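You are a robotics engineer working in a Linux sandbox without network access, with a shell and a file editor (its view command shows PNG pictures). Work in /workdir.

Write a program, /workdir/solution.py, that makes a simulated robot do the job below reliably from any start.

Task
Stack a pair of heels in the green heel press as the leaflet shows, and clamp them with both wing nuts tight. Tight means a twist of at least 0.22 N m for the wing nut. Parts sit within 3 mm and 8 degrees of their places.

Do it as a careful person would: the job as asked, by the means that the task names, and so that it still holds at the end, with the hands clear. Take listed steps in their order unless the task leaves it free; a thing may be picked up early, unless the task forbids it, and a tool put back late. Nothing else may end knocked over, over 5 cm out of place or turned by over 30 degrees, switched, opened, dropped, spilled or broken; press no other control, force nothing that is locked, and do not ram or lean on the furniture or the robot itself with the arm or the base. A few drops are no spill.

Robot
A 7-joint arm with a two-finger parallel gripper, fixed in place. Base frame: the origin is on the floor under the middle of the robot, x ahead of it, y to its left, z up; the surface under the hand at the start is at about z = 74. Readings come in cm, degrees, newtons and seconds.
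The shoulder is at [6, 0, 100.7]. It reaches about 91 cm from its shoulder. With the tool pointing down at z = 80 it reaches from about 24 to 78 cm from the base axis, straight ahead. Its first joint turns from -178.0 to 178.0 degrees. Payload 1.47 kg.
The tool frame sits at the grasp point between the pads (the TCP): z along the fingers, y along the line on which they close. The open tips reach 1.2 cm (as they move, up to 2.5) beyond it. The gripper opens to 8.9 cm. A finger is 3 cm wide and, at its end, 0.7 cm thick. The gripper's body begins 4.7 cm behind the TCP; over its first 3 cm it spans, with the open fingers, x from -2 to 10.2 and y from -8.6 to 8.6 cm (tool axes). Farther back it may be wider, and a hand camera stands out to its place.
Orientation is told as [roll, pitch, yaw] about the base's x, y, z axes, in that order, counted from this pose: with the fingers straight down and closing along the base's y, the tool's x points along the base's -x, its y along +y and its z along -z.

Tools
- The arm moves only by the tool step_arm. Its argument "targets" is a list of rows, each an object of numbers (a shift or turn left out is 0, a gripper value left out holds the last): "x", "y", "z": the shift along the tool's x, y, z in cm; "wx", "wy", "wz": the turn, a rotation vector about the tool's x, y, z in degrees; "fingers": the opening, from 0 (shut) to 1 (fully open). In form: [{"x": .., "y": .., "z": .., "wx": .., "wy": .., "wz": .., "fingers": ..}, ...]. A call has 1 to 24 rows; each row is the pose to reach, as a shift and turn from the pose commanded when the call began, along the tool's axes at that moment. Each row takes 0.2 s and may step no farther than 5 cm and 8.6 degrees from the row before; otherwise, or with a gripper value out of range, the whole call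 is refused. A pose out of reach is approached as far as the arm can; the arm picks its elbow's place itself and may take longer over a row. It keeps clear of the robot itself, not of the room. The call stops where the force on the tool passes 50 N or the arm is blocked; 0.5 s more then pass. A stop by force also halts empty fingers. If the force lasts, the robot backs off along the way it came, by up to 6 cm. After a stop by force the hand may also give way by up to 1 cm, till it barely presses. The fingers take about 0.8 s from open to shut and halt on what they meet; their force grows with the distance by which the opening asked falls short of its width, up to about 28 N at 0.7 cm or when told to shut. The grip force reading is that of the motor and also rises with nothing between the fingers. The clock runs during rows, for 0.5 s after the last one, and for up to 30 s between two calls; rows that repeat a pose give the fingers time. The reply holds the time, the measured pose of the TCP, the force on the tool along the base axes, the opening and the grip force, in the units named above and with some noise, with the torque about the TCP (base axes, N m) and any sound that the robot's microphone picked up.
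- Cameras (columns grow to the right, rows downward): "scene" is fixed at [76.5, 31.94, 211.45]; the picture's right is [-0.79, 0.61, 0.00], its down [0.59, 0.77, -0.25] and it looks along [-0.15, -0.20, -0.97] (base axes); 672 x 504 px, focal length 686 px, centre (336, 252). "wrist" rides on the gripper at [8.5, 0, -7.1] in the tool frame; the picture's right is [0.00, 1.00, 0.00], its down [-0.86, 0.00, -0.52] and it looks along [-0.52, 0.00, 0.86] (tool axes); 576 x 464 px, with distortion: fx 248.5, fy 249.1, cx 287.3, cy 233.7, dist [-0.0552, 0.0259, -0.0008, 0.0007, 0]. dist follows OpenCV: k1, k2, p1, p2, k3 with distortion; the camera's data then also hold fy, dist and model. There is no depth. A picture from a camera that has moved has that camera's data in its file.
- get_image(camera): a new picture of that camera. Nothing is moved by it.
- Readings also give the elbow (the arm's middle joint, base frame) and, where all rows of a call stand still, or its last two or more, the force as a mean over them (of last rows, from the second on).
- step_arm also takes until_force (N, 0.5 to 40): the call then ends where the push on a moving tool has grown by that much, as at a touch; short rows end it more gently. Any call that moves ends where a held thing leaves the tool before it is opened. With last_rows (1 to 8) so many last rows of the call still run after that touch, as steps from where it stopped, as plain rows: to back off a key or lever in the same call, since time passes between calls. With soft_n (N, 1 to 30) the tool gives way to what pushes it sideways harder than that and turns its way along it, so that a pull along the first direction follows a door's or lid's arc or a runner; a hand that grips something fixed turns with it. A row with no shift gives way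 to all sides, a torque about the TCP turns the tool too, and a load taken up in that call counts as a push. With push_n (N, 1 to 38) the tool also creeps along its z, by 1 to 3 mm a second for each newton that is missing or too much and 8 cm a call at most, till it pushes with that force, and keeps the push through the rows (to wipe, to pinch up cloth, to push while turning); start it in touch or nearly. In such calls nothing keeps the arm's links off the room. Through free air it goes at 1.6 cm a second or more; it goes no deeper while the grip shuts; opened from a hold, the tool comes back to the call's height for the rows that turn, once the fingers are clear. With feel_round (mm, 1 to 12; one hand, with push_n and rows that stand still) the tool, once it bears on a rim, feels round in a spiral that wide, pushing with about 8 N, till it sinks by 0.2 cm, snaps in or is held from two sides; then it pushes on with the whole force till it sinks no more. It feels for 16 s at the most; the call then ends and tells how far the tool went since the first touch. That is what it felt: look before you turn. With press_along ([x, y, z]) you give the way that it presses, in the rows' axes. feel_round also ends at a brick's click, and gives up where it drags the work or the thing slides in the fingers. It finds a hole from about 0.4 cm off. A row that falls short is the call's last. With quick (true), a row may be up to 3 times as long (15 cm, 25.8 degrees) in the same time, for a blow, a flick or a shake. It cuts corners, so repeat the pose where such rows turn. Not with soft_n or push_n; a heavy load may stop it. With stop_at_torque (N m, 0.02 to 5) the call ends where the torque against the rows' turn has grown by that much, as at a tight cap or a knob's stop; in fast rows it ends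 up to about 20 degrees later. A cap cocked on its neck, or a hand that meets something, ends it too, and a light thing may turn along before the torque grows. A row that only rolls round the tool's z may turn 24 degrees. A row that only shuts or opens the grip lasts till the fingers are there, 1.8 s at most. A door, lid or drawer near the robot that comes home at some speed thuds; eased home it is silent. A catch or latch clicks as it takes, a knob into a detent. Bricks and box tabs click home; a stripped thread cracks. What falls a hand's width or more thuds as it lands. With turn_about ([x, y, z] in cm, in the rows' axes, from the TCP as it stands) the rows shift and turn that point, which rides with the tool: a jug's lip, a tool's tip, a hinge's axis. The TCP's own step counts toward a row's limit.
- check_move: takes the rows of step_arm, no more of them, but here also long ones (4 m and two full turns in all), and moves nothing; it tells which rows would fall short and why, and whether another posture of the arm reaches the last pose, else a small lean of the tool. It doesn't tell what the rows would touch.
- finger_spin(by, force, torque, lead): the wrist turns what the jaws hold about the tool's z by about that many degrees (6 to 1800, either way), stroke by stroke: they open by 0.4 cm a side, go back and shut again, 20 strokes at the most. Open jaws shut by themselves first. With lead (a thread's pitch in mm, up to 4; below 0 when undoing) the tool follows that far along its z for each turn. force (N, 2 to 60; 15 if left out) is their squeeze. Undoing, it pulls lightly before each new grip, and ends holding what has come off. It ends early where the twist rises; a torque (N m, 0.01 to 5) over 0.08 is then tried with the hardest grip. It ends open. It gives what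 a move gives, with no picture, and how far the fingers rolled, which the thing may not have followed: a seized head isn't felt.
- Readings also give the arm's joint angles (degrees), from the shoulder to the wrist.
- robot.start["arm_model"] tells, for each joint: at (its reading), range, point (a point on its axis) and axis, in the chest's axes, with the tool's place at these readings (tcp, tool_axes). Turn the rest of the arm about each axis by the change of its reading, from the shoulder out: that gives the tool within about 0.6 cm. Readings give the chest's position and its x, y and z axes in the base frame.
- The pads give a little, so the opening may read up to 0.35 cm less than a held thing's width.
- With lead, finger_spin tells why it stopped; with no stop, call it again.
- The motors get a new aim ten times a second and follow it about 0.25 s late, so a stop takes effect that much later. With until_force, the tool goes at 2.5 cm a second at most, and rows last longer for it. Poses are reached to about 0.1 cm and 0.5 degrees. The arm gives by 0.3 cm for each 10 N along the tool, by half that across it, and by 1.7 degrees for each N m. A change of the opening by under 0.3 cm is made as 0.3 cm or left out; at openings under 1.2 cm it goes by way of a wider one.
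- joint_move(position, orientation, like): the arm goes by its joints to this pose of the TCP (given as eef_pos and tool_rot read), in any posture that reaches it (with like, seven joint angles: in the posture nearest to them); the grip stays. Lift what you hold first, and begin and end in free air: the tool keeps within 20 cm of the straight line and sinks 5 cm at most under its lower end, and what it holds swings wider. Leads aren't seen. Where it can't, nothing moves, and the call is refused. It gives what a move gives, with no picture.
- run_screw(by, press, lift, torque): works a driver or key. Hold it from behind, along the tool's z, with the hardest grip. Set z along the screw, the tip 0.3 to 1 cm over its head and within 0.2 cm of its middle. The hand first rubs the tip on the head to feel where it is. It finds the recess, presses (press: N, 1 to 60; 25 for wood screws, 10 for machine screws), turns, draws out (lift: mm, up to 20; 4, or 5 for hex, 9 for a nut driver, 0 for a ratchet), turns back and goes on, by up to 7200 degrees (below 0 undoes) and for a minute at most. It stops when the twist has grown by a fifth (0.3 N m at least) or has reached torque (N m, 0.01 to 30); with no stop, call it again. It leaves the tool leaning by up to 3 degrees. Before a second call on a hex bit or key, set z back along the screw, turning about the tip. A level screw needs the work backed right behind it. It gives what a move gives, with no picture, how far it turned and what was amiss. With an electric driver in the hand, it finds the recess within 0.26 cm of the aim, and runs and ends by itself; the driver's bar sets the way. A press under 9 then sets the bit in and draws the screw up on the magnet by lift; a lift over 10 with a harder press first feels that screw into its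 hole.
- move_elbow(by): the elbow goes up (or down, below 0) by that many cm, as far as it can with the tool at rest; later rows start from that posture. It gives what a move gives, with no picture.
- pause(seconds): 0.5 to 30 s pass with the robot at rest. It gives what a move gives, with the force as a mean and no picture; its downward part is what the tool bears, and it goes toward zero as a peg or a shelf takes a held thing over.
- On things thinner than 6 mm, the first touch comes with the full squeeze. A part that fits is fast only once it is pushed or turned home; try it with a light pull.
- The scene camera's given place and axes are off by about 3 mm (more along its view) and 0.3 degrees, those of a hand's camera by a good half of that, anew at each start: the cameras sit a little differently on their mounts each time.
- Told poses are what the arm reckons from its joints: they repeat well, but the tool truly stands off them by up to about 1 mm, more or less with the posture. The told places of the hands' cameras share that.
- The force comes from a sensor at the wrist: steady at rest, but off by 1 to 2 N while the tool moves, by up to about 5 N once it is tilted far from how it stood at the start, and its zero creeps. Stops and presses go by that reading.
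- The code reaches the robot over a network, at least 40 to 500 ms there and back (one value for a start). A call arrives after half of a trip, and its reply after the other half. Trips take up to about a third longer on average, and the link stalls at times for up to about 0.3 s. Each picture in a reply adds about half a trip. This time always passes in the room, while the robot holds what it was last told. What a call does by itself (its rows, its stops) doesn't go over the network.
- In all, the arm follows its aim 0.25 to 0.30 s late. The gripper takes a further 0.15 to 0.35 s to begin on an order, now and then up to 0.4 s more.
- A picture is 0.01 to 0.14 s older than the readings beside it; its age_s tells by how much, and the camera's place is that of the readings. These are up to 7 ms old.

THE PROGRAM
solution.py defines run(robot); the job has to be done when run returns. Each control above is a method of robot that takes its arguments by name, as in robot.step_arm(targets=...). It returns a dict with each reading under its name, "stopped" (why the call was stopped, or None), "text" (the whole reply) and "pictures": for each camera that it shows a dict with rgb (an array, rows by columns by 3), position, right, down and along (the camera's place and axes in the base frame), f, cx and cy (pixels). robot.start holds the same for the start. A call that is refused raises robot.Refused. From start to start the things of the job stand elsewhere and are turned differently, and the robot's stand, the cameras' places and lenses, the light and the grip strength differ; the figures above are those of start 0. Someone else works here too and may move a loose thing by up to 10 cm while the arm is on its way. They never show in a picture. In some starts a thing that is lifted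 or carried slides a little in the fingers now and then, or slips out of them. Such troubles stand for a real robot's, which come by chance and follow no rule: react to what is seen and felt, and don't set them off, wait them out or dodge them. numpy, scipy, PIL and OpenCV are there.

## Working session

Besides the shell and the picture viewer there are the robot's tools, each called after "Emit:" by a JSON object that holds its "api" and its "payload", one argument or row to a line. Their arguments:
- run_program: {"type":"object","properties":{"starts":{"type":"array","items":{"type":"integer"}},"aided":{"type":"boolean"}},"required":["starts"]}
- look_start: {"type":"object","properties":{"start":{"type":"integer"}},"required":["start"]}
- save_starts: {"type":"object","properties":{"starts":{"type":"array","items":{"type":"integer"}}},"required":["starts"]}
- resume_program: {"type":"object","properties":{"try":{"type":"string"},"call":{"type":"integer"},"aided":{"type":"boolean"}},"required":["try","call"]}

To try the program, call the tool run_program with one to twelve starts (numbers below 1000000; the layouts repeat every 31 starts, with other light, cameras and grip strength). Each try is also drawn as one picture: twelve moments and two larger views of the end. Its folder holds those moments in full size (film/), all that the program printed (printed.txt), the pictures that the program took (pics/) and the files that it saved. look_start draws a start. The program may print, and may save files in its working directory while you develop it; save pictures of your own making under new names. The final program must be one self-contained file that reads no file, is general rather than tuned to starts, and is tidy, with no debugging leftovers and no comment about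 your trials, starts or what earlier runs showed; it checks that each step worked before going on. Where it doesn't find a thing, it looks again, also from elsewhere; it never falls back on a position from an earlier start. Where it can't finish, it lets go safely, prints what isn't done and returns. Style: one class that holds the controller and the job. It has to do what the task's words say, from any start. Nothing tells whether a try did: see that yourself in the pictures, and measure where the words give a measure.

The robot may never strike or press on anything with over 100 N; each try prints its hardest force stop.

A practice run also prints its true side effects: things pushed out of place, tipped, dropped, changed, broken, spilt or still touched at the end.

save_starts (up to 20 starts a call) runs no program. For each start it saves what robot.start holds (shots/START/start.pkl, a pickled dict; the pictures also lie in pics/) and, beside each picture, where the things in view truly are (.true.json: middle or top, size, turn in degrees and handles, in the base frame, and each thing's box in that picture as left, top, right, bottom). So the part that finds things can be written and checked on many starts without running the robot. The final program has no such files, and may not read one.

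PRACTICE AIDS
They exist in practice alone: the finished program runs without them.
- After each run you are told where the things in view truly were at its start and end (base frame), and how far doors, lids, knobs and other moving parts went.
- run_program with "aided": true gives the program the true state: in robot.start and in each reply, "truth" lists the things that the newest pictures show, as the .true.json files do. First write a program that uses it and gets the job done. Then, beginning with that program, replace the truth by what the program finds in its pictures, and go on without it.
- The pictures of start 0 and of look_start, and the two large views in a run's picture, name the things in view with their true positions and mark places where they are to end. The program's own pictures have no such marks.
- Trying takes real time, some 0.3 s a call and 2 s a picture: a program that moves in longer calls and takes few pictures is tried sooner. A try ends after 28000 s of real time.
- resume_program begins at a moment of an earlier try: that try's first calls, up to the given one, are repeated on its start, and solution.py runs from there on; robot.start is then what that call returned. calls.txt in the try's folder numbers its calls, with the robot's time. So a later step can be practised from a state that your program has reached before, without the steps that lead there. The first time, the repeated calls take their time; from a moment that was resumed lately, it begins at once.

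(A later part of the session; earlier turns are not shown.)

Emit:
{"api": "run_program", "payload": {
  "starts": [200,201,202,203,204,205,206,207,208,209]
}}

```text
start 200: the program ran to its end; ended at 1573 s after 757 calls; force stops 0; side effects: none; picture: runs/049_start200/film.png
truly, at the start (base frame, cm): dark lift middle [81.3, 0.8, 74.4], turned -10.0 degrees; dark lift middle [36.6, -10.0, 74.4], turned 87.0 degrees; pale lift middle [40.6, 14.4, 74.4], turned -150.0 degrees; pale lift middle [71.5, -1.7, 74.4], turned 28.0 degrees; oxblood lift middle [25.9, -18.1, 74.4], turned 20.0 degrees; oxblood lift middle [67.9, 15.8, 74.4], turned 115.0 degrees; tan lift middle [57.5, 19.1, 74.4], turned -99.0 degrees; tan lift middle [36.3, -2.2, 74.4], turned -108.0 degrees; rubber top piece middle [72.0, -10.0, 74.4], turned -170.0 degrees; rubber top piece middle [42.2, 23.9, 74.4], turned 24.0 degrees; wooden caul middle [63.4, -9.7, 75.7], turned -171.0 degrees; pressure bar middle [53.6, -16.5, 75.6], turned 178.0 degrees; wing nut middle [77.1, -19.6, 74.8], turned -117.0 degrees; wing nut middle [24.9, -11.8, 74.8], turned -8.0 degrees; leaflet middle [52.0, -29.6, 87.3], turned 180.0 degrees; bar rest middle [53.7, -13.2, 74.6], turned 178.0 degrees
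truly, at the end (base frame, cm): dark lift middle [56.0, -2.0, 76.0], turned 180.0 degrees; dark lift middle [48.1, -2.0, 76.0], turned -179.0 degrees; pale lift middle [56.0, -1.8, 76.8], turned 180.0 degrees; pale lift middle [48.0, -1.9, 76.8], turned -179.0 degrees; oxblood lift middle [48.0, -1.6, 77.6], turned 180.0 degrees; oxblood lift middle [56.0, -1.7, 77.6], turned 180.0 degrees; tan lift middle [56.0, -1.5, 78.4], turned 180.0 degrees; tan lift middle [48.0, -1.6, 78.4], turned 180.0 degrees; rubber top piece middle [47.9, -1.4, 79.2], turned -180.0 degrees; rubber top piece middle [56.0, -1.4, 79.2], turned 180.0 degrees; wooden caul middle [52.0, -1.6, 80.2], turned 180.0 degrees; pressure bar middle [52.0, -1.6, 81.2], turned 0.0 degrees; wing nut middle [41.5, -1.5, 82.7], turned 110.0 degrees; wing nut middle [62.5, -1.5, 82.7], turned 131.0 degrees; bar rest middle [53.7, -13.2, 74.6], turned 178.0 degrees; leaflet middle [52.0, -29.6, 87.3], turned 180.0 degrees
Trying again: the fingers met something beside the dark lift.
Trying again: the fingers missed the wing nut.
Trying again: the fingers missed the wing nut.

start 201: the program ran to its end; ended at 1537 s after 674 calls; force stops 0; side effects: none; picture: runs/049_start201/film.png
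truly, at the start (base frame, cm): dark lift middle [65.0, 7.9, 74.4], turned -15.0 degrees; dark lift middle [28.4, -12.4, 74.4], turned -166.0 degrees; pale lift middle [41.6, 6.1, 74.4], turned -80.0 degrees; pale lift middle [48.9, 25.5, 74.4], turned -97.0 degrees; oxblood lift middle [54.5, 14.5, 74.4], turned -25.0 degrees; oxblood lift middle [78.4, -17.4, 74.4], turned -152.0 degrees; tan lift middle [70.4, -13.1, 74.4], turned -177.0 degrees; tan lift middle [39.3, 20.2, 74.4], turned 50.0 degrees; rubber top piece middle [70.2, 26.1, 74.4], turned -146.0 degrees; rubber top piece middle [77.7, -0.6, 74.4], turned 21.0 degrees; wooden caul middle [60.9, 12.8, 75.2], turned -171.0 degrees; pressure bar middle [52.4, -16.9, 75.6], turned -179.0 degrees; wing nut middle [68.9, -3.7, 74.8], turned -105.0 degrees; wing nut middle [40.2, -8.7, 74.8], turned 76.0 degrees
truly, at the end (base frame, cm): dark lift middle [56.0, -2.0, 76.0], turned 179.0 degrees; dark lift middle [48.0, -2.0, 76.0], turned -179.0 degrees; pale lift middle [56.0, -1.9, 76.8], turned 179.0 degrees; pale lift middle [48.0, -1.8, 76.8], turned -180.0 degrees; oxblood lift middle [48.0, -1.7, 77.6], turned -179.0 degrees; oxblood lift middle [56.0, -1.7, 77.6], turned 179.0 degrees; tan lift middle [56.0, -1.5, 78.4], turned 179.0 degrees; tan lift middle [48.0, -1.5, 78.4], turned -179.0 degrees; rubber top piece middle [56.0, -1.5, 79.2], turned 179.0 degrees; rubber top piece middle [48.0, -1.4, 79.2], turned 180.0 degrees; wooden caul middle [52.1, -1.6, 80.2], turned -180.0 degrees; pressure bar middle [52.1, -1.5, 81.2], turned 180.0 degrees; wing nut middle [41.5, -1.5, 82.7], turned -61.0 degrees; wing nut middle [62.5, -1.5, 82.7], turned 123.0 degrees; bar rest middle [52.4,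 -13.6, 74.6], turned -179.0 degrees; leaflet middle [52.0, -29.6, 87.3], turned 180.0 degrees
Trying again: the fingers missed the wing nut.
Trying again: the fingers missed the wing nut.

start 202: the program ran to its end; ended at 1713 s after 827 calls; force stops 0; side effects: none; picture: runs/049_start202/film.png
truly, at the start (base frame, cm): dark lift middle [74.6, -8.7, 74.4], turned 135.0 degrees; dark lift middle [38.4, -4.7, 74.4], turned -84.0 degrees; pale lift middle [45.8, 23.4, 74.4], turned 93.0 degrees; pale lift middle [82.6, 23.5, 74.4], turned -139.0 degrees; oxblood lift middle [40.7, 3.2, 74.4], turned -15.0 degrees; oxblood lift middle [80.8, 11.2, 74.4], turned 16.0 degrees; tan lift middle [53.7, 10.5, 74.4], turned -141.0 degrees; tan lift middle [34.9, 17.3, 74.4], turned 107.0 degrees; rubber top piece middle [89.2, 0.4, 74.4], turned 24.0 degrees; rubber top piece middle [55.8, 21.8, 74.4], turned -27.0 degrees; wooden caul middle [62.3, 23.0, 75.2], turned 19.0 degrees; pressure bar middle [57.0, -12.3, 75.6], turned 180.0 degrees; wing nut middle [76.1, 0.0, 74.8], turned 144.0 degrees; wing nut middle [34.3, -12.1, 75.2], turned 175.0 degrees; leaflet middle [57.0, -24.6, 87.3], turned 180.0 degrees; bar rest middle [57.0, -9.0, 74.6], turned 180.0 degrees
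truly, at the end (base frame, cm): dark lift middle [53.0, 3.0, 76.0], turned -179.0 degrees; dark lift middle [61.1, 3.0, 76.0], turned 180.0 degrees; pale lift middle [53.0, 3.1, 76.8], turned -179.0 degrees; pale lift middle [61.0, 3.2, 76.8], turned 180.0 degrees; oxblood lift middle [61.1, 3.3, 77.6], turned 180.0 degrees; oxblood lift middle [53.0, 3.3, 77.6], turned -179.0 degrees; tan lift middle [53.0, 3.5, 78.4], turned -179.0 degrees; tan lift middle [61.1, 3.5, 78.4], turned 180.0 degrees; rubber top piece middle [61.0, 3.5, 79.2], turned 180.0 degrees; rubber top piece middle [53.0, 3.5, 79.2], turned 180.0 degrees; wooden caul middle [57.0, 3.5, 80.2], turned 0.0 degrees; pressure bar middle [57.0, 3.5, 81.2], turned 0.0 degrees; wing nut middle [46.5, 3.5, 82.7], turned 129.0 degrees; wing nut middle [67.5, 3.5, 82.7], turned -59.0 degrees; bar rest middle [57.0, -9.0, 74.6], turned -180.0 degrees; leaflet middle [57.0, -24.6, 87.3], turned 180.0 degrees
Trying again: the dark lift slipped out of the fingers.
Trying again: the fingers missed the pale lift.
Trying again: the oxblood lift slipped out of the fingers.
Trying again: the tan lift slipped out of the fingers.
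Trying again: the tan lift slipped out of the fingers.
Trying again: the rubber top piece slipped out of the fingers.
Trying again: the pressure bar slipped out of the fingers.

start 203: the program ran to its end; ended at 1506 s after 782 calls; force stops 0; side effects: none; picture: runs/049_start203/film.png
truly, at the start (base frame, cm): dark lift middle [42.5, -9.6, 74.4], turned -122.0 degrees; dark lift middle [74.5, -32.7, 74.4], turned 42.0 degrees; pale lift middle [48.6, -30.7, 74.4], turned -109.0 degrees; pale lift middle [53.3, -20.7, 74.4], turned -174.0 degrees; oxblood lift middle [38.1, -31.6, 74.4], turned 113.0 degrees; oxblood lift middle [54.2, -3.9, 74.4], turned 159.0 degrees; tan lift middle [49.0, -41.9, 74.4], turned -61.0 degrees; tan lift middle [62.4, -40.4, 74.4], turned -53.0 degrees; rubber top piece middle [68.9, 10.6, 74.4], turned 121.0 degrees; rubber top piece middle [43.2, 5.7, 74.4], turned 138.0 degrees; wooden caul middle [50.0, -31.7, 75.4], turned -60.0 degrees; pressure bar middle [75.1, -14.4, 75.6], turned -88.0 degrees; wing nut middle [87.6, 6.0, 74.8], turned 137.0 degrees; wing nut middle [72.1, -44.4, 74.8], turned -27.0 degrees
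truly, at the end (base frame, cm): dark lift middle [62.1, -22.0, 76.0], turned -90.0 degrees; dark lift middle [62.0, -14.0, 76.0], turned -90.0 degrees; pale lift middle [61.9, -14.0, 76.8], turned -90.0 degrees; pale lift middle [61.9, -22.0, 76.8], turned -90.0 degrees; oxblood lift middle [61.7, -13.9, 77.6], turned -89.0 degrees; oxblood lift middle [61.7, -21.9, 77.6], turned -90.0 degrees; tan lift middle [61.6, -14.0, 78.4], turned -90.0 degrees; tan lift middle [61.6, -21.9, 78.4], turned -90.0 degrees; rubber top piece middle [61.5, -21.9, 79.2], turned -90.0 degrees; rubber top piece middle [61.4, -14.0, 79.2], turned -90.0 degrees; wooden caul middle [61.6, -18.0, 80.2], turned -90.0 degrees; pressure bar middle [61.5, -18.0, 81.2], turned -90.0 degrees; wing nut middle [61.5, -7.5, 82.7], turned 115.0 degrees; wing nut middle [61.5, -28.5, 82.7], turned -81.0 degrees; bar rest middle [71.8, -14.5, 74.6], turned -88.0 degrees; leaflet middle [89.9, -19.7, 87.3], turned -90.0 degrees
Trying again: the oxblood lift slipped out of the fingers.
Trying again: the wing nut slipped out of the fingers.
Trying again: the wing nut slipped out of the fingers.

start 204: the program ran to its end; ended at 1465 s after 751 calls; force stops 0; side effects: none; picture: runs/049_start204/film.png
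truly, at the start (base frame, cm): dark lift middle [70.8, 19.8, 74.4], turned -9.0 degrees; dark lift middle [63.4, -21.2, 74.4], turned 129.0 degrees; pale lift middle [53.8, -12.5, 74.4], turned 100.0 degrees; pale lift middle [36.6, 10.0, 74.4], turned 124.0 degrees; oxblood lift middle [39.4, -23.7, 74.4], turned 104.0 degrees; oxblood lift middle [50.0, 27.2, 74.4], turned -7.0 degrees; tan lift middle [52.9, 9.3, 74.4], turned -109.0 degrees; tan lift middle [38.1, -13.2, 74.4], turned -60.0 degrees; rubber top piece middle [43.0, 19.1, 74.4], turned -157.0 degrees; rubber top piece middle [53.0, -2.4, 74.4], turned 58.0 degrees; wooden caul middle [53.3, 20.4, 75.1], turned 15.0 degrees; pressure bar middle [76.0, -2.7, 75.6], turned -96.0 degrees; wing nut middle [68.8, 34.4, 74.8], turned 135.0 degrees; wing nut middle [54.8, -26.1, 74.8], turned -161.0 degrees; right toe half middle [49.2, 40.9, 76.2], turned -90.0 degrees; cone spindle middle [50.0, 62.4, 76.6], turned 90.0 degrees
truly, at the end (base frame, cm): dark lift middle [62.0, 6.0, 76.0], turned -89.0 degrees; dark lift middle [62.1, -2.0, 76.0], turned -90.0 degrees; pale lift middle [61.9, -1.9, 76.8], turned -90.0 degrees; pale lift middle [61.9, 6.0, 76.8], turned -89.0 degrees; oxblood lift middle [61.7, -2.0, 77.6], turned -91.0 degrees; oxblood lift middle [61.7, 6.0, 77.6], turned -89.0 degrees; tan lift middle [61.6, 6.0, 78.4], turned -89.0 degrees; tan lift middle [61.5, -1.9, 78.4], turned -90.0 degrees; rubber top piece middle [61.4, -2.0, 79.2], turned -90.0 degrees; rubber top piece middle [61.4, 6.1, 79.2], turned -89.0 degrees; wooden caul middle [61.5, 2.0, 80.2], turned -90.0 degrees; pressure bar middle [61.6, 2.0, 81.2], turned 90.0 degrees; wing nut middle [61.5, 12.5, 82.7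], turned -34.0 degrees; wing nut middle [61.5, -8.5, 82.7], turned -81.0 degrees; bar rest middle [72.7, -2.4, 74.6], turned -96.0 degrees; leaflet middle [89.6, 2.0, 87.3], turned -90.0 degrees
Trying again: the fingers met something beside the wooden caul.
Trying again: the tan lift slipped out of the fingers.
Trying again: the tan lift slipped out of the fingers.

start 205: the program ran to its end; ended at 1732 s after 902 calls; force stops 0; side effects: none; picture: runs/049_start205/film.png
truly, at the start (base frame, cm): dark lift middle [56.0, 34.9, 74.4], turned -95.0 degrees; dark lift middle [70.0, -14.9, 74.4], turned -178.0 degrees; pale lift middle [54.4, -13.0, 74.4], turned 105.0 degrees; pale lift middle [67.1, 30.1, 74.4], turned 23.0 degrees; oxblood lift middle [55.3, -21.5, 74.4], turned -90.0 degrees; oxblood lift middle [40.1, 11.8, 74.4], turned 97.0 degrees; tan lift middle [45.0, 19.3, 74.4], turned 175.0 degrees; tan lift middle [34.3, -16.0, 74.4], turned -160.0 degrees; rubber top piece middle [58.2, 21.8, 74.4], turned 69.0 degrees; rubber top piece middle [67.7, 21.9, 74.4], turned -108.0 degrees; wooden caul middle [43.6, -1.9, 74.6], turned -12.0 degrees; pressure bar middle [75.9, 2.5, 75.6], turned -84.0 degrees; wing nut middle [54.6, 8.2, 74.8], turned 52.0 degrees; wing nut middle [73.0, -24.8, 74.8], turned 86.0 degrees; right toe half middle [49.2, 40.9, 76.2], turned -90.0 degrees
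truly, at the end (base frame, cm): dark lift middle [62.0, 6.0, 76.0], turned -90.0 degrees; dark lift middle [62.1, -2.0, 76.0], turned -90.0 degrees; pale lift middle [61.8, -1.9, 76.8], turned -90.0 degrees; pale lift middle [61.9, 6.0, 76.8], turned -90.0 degrees; oxblood lift middle [61.8, 6.0, 77.6], turned -90.0 degrees; oxblood lift middle [61.7, -1.9, 77.6], turned -89.0 degrees; tan lift middle [61.6, -1.9, 78.4], turned -89.0 degrees; tan lift middle [61.6, 6.0, 78.4], turned 90.0 degrees; rubber top piece middle [61.5, 6.0, 79.2], turned -90.0 degrees; rubber top piece middle [61.6, -5.6, 77.6], turned -93.0 degrees; wooden caul middle [61.6, 2.1, 80.2], turned -90.0 degrees; pressure bar middle [61.6, 2.1, 81.2], turned 90.0 degrees; wing nut middle [61.5, 12.5, 82.7], turned 116.0 degrees; wing nut middle [61.5, -8.5, 82.7], turned 118.0 degrees; bar rest middle [72.7, 2.2, 74.6], turned -84.0 degrees; leaflet middle [89.6, 2.0, 87.3], turned -90.0 degrees
Trying again: the tan lift slipped out of the fingers.

start 206: the program ran to its end; ended at 1276 s after 583 calls; force stops 0; side effects: none; picture: runs/049_start206/film.png
truly, at the start (base frame, cm): dark lift middle [70.3, 18.3, 74.4], turned -93.0 degrees; dark lift middle [36.7, -12.7, 74.4], turned -108.0 degrees; pale lift middle [36.2, 14.8, 74.4], turned 9.0 degrees; pale lift middle [70.7, -5.0, 74.4], turned -149.0 degrees; oxblood lift middle [28.3, 15.6, 74.4], turned -102.0 degrees; oxblood lift middle [71.3, -14.8, 74.4], turned 43.0 degrees; tan lift middle [25.9, -4.4, 74.4], turned 139.0 degrees; tan lift middle [34.7, -3.7, 74.4], turned 170.0 degrees; rubber top piece middle [67.3, 3.8, 74.4], turned -53.0 degrees; rubber top piece middle [32.2, 4.5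, 74.4], turned 76.0 degrees; wooden caul middle [53.8, 15.2, 74.6], turned 148.0 degrees; pressure bar middle [50.9, -20.7, 75.6], turned -178.0 degrees; wing nut middle [81.7, -2.8, 74.8], turned -126.0 degrees; wing nut middle [23.7, -12.0, 74.8], turned -65.0 degrees
truly, at the end (base frame, cm): dark lift middle [48.1, -7.0, 76.0], turned -180.0 degrees; dark lift middle [55.9, -7.0, 76.0], turned -180.0 degrees; pale lift middle [56.0, -6.9, 76.8], turned -180.0 degrees; pale lift middle [48.1, -6.9, 76.8], turned -180.0 degrees; oxblood lift middle [48.1, -6.7, 77.6], turned -180.0 degrees; oxblood lift middle [56.0, -6.7, 77.6], turned 180.0 degrees; tan lift middle [48.0, -6.6, 78.4], turned 180.0 degrees; tan lift middle [56.0, -6.6, 78.4], turned 180.0 degrees; rubber top piece middle [56.0, -6.5, 79.2], turned -179.0 degrees; rubber top piece middle [47.9, -6.5, 79.2], turned 180.0 degrees; wooden caul middle [52.0, -6.5, 80.2], turned 180.0 degrees; pressure bar middle [52.1, -6.5, 81.2], turned -180.0 degrees; wing nut middle [62.5, -6.5, 82.7], turned -60.0 degrees; wing nut middle [41.5, -6.5, 82.7], turned -65.0 degrees; bar rest middle [50.8, -17.4, 74.6], turned -178.0 degrees; leaflet middle [52.1, -34.2, 87.3], turned 180.0 degrees

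start 207: the program ran to its end; ended at 1612 s after 761 calls; force stops 0; side effects: none; picture: runs/049_start207/film.png
truly, at the start (base frame, cm): dark lift middle [52.4, -59.1, 74.4], turned -41.0 degrees; dark lift middle [10.6, -33.6, 74.4], turned -67.0 degrees; pale lift middle [37.7, -32.3, 74.4], turned -156.0 degrees; pale lift middle [46.3, -38.7, 74.4], turned 151.0 degrees; oxblood lift middle [24.6, -33.7, 74.4], turned -42.0 degrees; oxblood lift middle [54.1, -49.4, 74.4], turned -71.0 degrees; tan lift middle [49.7, -24.3, 74.4], turned -137.0 degrees; tan lift middle [28.7, -22.8, 74.4], turned 147.0 degrees; rubber top piece middle [50.7, -70.4, 74.4], turned -127.0 degrees; rubber top piece middle [33.8, -11.1, 74.4], turned 144.0 degrees; wooden caul middle [21.3, -23.0, 74.6], turned 56.0 degrees; pressure bar middle [33.0, -60.2, 75.6], turned 138.0 degrees; wing nut middle [58.5, -42.4, 74.8], turned 43.0 degrees; wing nut middle [15.0, -44.3, 75.2], turned 165.0 degrees
truly, at the end (base frame, cm): dark lift middle [32.6, -42.4, 76.0], turned 133.0 degrees; dark lift middle [38.2, -48.1, 76.0], turned 133.0 degrees; pale lift middle [32.7, -42.4, 76.8], turned 134.0 degrees; pale lift middle [38.4, -48.0, 76.8], turned 136.0 degrees; oxblood lift middle [38.4, -47.8, 77.6], turned 135.0 degrees; oxblood lift middle [32.8, -42.2, 77.6], turned 134.0 degrees; tan lift middle [32.9, -42.1, 78.4], turned 134.0 degrees; tan lift middle [38.6, -47.8, 78.4], turned 135.0 degrees; rubber top piece middle [38.6, -47.7, 79.2], turned 135.0 degrees; rubber top piece middle [33.0, -42.0, 79.2], turned 134.0 degrees; wooden caul middle [35.8, -44.9, 80.2], turned 135.0 degrees; pressure bar middle [35.8, -44.9, 81.2], turned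 -45.0 degrees; wing nut middle [43.2, -52.3, 83.5], turned 101.0 degrees; wing nut middle [28.3, -37.5, 83.4], turned -159.0 degrees; bar rest middle [35.2, -57.8, 74.6], turned 138.0 degrees; leaflet middle [15.9, -64.7, 87.3], turned 135.0 degrees
Trying again: the dark lift slipped out of the fingers.
Trying again: the wing nut slipped out of the fingers.
Trying again: the wing nut is no longer where it was.
Trying again: the wing nut is no longer where it was.
Trying again: the wing nut is no longer where it was.
Trying again: the wing nut is no longer where it was.
Trying again: the wing nut is no longer where it was.
Trying again: the wing nut is no longer where it was.
Trying again: the wing nut is no longer where it was.
Trying again: the wing nut is no longer where it was.
Trying again: the wing nut is no longer where it was.
Trying again: the wing nut is no longer where it was.
Trying again: the wing nut is no longer where it was.
Trying again: the wing nut is no longer where it was.
Trying again: the wing nut is no longer where it was.
Trying again: the wing nut is no longer where it was.
Trying again: the wing nut is no longer where it was.
Trying again: the wing nut is no longer where it was.
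Trying again: the wing nut is no longer where it was.
Trying again: there was no room to grip the wing nut.
Trying again: there was no room to grip the wing nut.
Trying again: there was no room to grip the wing nut.
Trying again: there was no room to grip the wing nut.
Trying again: the wing nut is no longer where it was.
Trying again: the wing nut is no longer where it was.
Trying again: the wing nut is no longer where it was.
Trying again: the fingers met something beside the wing nut.
Trying again: the wing nut is no longer where it was.
Trying again: the wing nut is no longer where it was.
Trying again: the wing nut is no longer where it was.
Trying again: the wing nut is no longer where it was.
Trying again: the wing nut slipped out of the fingers.
Trying again: the wing nut slipped out of the fingers.
Stopped: could not put each wing nut in place. Not in place: wing nut. The heels are not clamped.

start 208: the program ran to its end; ended at 1370 s after 736 calls; force stops 0; side effects: none; picture: runs/049_start208/film.png
truly, at the start (base frame, cm): dark lift middle [68.8, 31.0, 74.4], turned 137.0 degrees; dark lift middle [34.6, -5.1, 74.4], turned -178.0 degrees; pale lift middle [30.2, 22.4, 74.4], turned -72.0 degrees; pale lift middle [52.6, 19.6, 74.4], turned -62.0 degrees; oxblood lift middle [43.3, 20.3, 74.4], turned -129.0 degrees; oxblood lift middle [61.6, 19.5, 74.4], turned -110.0 degrees; tan lift middle [29.9, 2.3, 74.4], turned 9.0 degrees; tan lift middle [43.9, 31.2, 74.4], turned 156.0 degrees; rubber top piece middle [78.6, 4.5, 74.4], turned 90.0 degrees; rubber top piece middle [25.0, 12.4, 74.4], turned 175.0 degrees; wooden caul middle [67.9, 25.9, 75.4], turned -151.0 degrees; pressure bar middle [54.9, -5.7, 75.6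], turned 179.0 degrees; wing nut middle [70.6, 10.2, 74.8], turned 97.0 degrees; wing nut middle [26.9, -10.2, 74.8], turned 95.0 degrees; leaflet middle [52.0, -19.6, 87.3], turned -180.0 degrees; bar rest middle [55.0, -2.4, 74.6], turned 179.0 degrees
truly, at the end (base frame, cm): dark lift middle [56.0, 8.0, 76.0], turned 180.0 degrees; dark lift middle [48.0, 8.0, 76.0], turned 180.0 degrees; pale lift middle [48.0, 8.2, 76.8], turned -180.0 degrees; pale lift middle [56.0, 8.2, 76.8], turned 180.0 degrees; oxblood lift middle [48.1, 8.3, 77.6], turned -180.0 degrees; oxblood lift middle [56.0, 8.3, 77.6], turned 180.0 degrees; tan lift middle [56.0, 8.4, 78.4], turned 180.0 degrees; tan lift middle [48.0, 8.4, 78.4], turned -180.0 degrees; rubber top piece middle [48.0, 8.6, 79.2], turned -179.0 degrees; rubber top piece middle [56.0, 8.5, 79.2], turned 180.0 degrees; wooden caul middle [52.1, 8.5, 80.2], turned 180.0 degrees; pressure bar middle [52.0, 8.4, 81.2], turned 180.0 degrees; wing nut middle [41.5, 8.5, 82.7], turned 138.0 degrees; wing nut middle [62.5, 8.5, 82.7], turned 131.0 degrees; bar rest middle [55.0, -2.4, 74.6], turned 179.0 degrees; leaflet middle [52.0, -19.6, 87.3], turned -180.0 degrees
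Trying again: the dark lift slipped out of the fingers.
Trying again: the wooden caul slipped out of the fingers.
Trying again: the tan lift slipped out of the fingers.

start 209: the program ran to its end; ended at 1234 s after 630 calls; force stops 0; side effects: none; picture: runs/049_start209/film.png
truly, at the start (base frame, cm): dark lift middle [11.6, -73.4, 74.4], turned -148.0 degrees; dark lift middle [-7.4, -26.1, 74.4], turned -56.0 degrees; pale lift middle [12.3, -34.4, 74.4], turned 81.0 degrees; pale lift middle [13.1, -45.3, 74.4], turned 3.0 degrees; oxblood lift middle [25.1, -24.6, 74.4], turned -91.0 degrees; oxblood lift middle [-5.4, -64.8, 74.4], turned -29.0 degrees; tan lift middle [28.8, -49.5, 74.4], turned 131.0 degrees; tan lift middle [29.6, -41.2, 74.4], turned -25.0 degrees; rubber top piece middle [15.7, -58.8, 74.4], turned -28.0 degrees; rubber top piece middle [1.5, -26.4, 74.4], turned 128.0 degrees; wooden caul middle [7.5, -29.0, 75.4], turned 127.0 degrees; pressure bar middle [-11.8, -50.3, 75.6], turned 88.0 degrees; wing nut middle [2.0, -76.6, 74.8], turned 95.0 degrees; wing nut middle [-16.2, -20.4, 74.8], turned 61.0 degrees; leaflet middle [-24.6, -47.0, 87.3], turned 90.0 degrees; bar rest middle [-8.5, -50.4, 74.6], turned 88.0 degrees
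truly, at the end (base frame, cm): dark lift middle [3.1, -43.0, 76.0], turned 89.0 degrees; dark lift middle [3.0, -51.1, 76.0], turned 90.0 degrees; pale lift middle [3.2, -51.1, 76.8], turned 90.0 degrees; pale lift middle [3.2, -43.1, 76.8], turned 91.0 degrees; oxblood lift middle [3.3, -43.0, 77.6], turned 89.0 degrees; oxblood lift middle [3.3, -51.1, 77.6], turned 90.0 degrees; tan lift middle [3.4, -51.1, 78.4], turned 90.0 degrees; tan lift middle [3.4, -43.0, 78.4], turned 90.0 degrees; rubber top piece middle [3.5, -51.0, 79.2], turned 90.0 degrees; rubber top piece middle [3.5, -43.0, 79.2], turned 90.0 degrees; wooden caul middle [3.5, -47.0, 80.2], turned 90.0 degrees; pressure bar middle [3.6, -47.0, 81.2], turned 90.0 degrees; wing nut middle [3.5, -57.5, 82.7], turned -152.0 degrees; wing nut middle [3.5, -36.5, 82.7], turned -151.0 degrees; bar rest middle [-8.5, -50.4, 74.6], turned 88.0 degrees; leaflet middle [-24.6, -47.0, 87.3], turned 90.0 degrees
```

```bash
cd /workdir && ls && cat lg.sh && ls tries 2>/dev/null | tail -15; wc -l src/*.py
```

```text
base.py
cam.py
cont.sh
dbg
dv.py
ed.py
lg.sh
lib.py
mk.sh
mont.py
nl.sh
p1.py
pics
runs
shots
solution.py
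src
start0
t1.py
t10.py
t11.py
t12.py
t13.py
t14.py
t15.py
t16.py
t17.py
t18.py
t19.py
t2.py
t20.py
t21.py
t22.py
t23.py
t24.py
t25.py
t26.py
t27.py
t28.py
t29.py
t3.py
t30.py
t31.py
t4.py
t5.py
t6.py
t7.py
t8.py
t9.py
v
#!/bin/bash
# usage: lg.sh RUNPREFIX [pattern]
for d in runs/$1*; do echo "== $d"; grep -E "${2:-DROP|HUNT|MISHAP|Error|Stop|END}" $d/log.txt | grep -v "on purpose" | cut -c1-${W:-190} | head -${N:-30}; done
   283 src/a_geometry.py
   120 src/b_models.py
   262 src/c_vision.py
   398 src/d_finding.py
   204 src/e_grasps.py
   949 src/f_job.py
  2216 total
```

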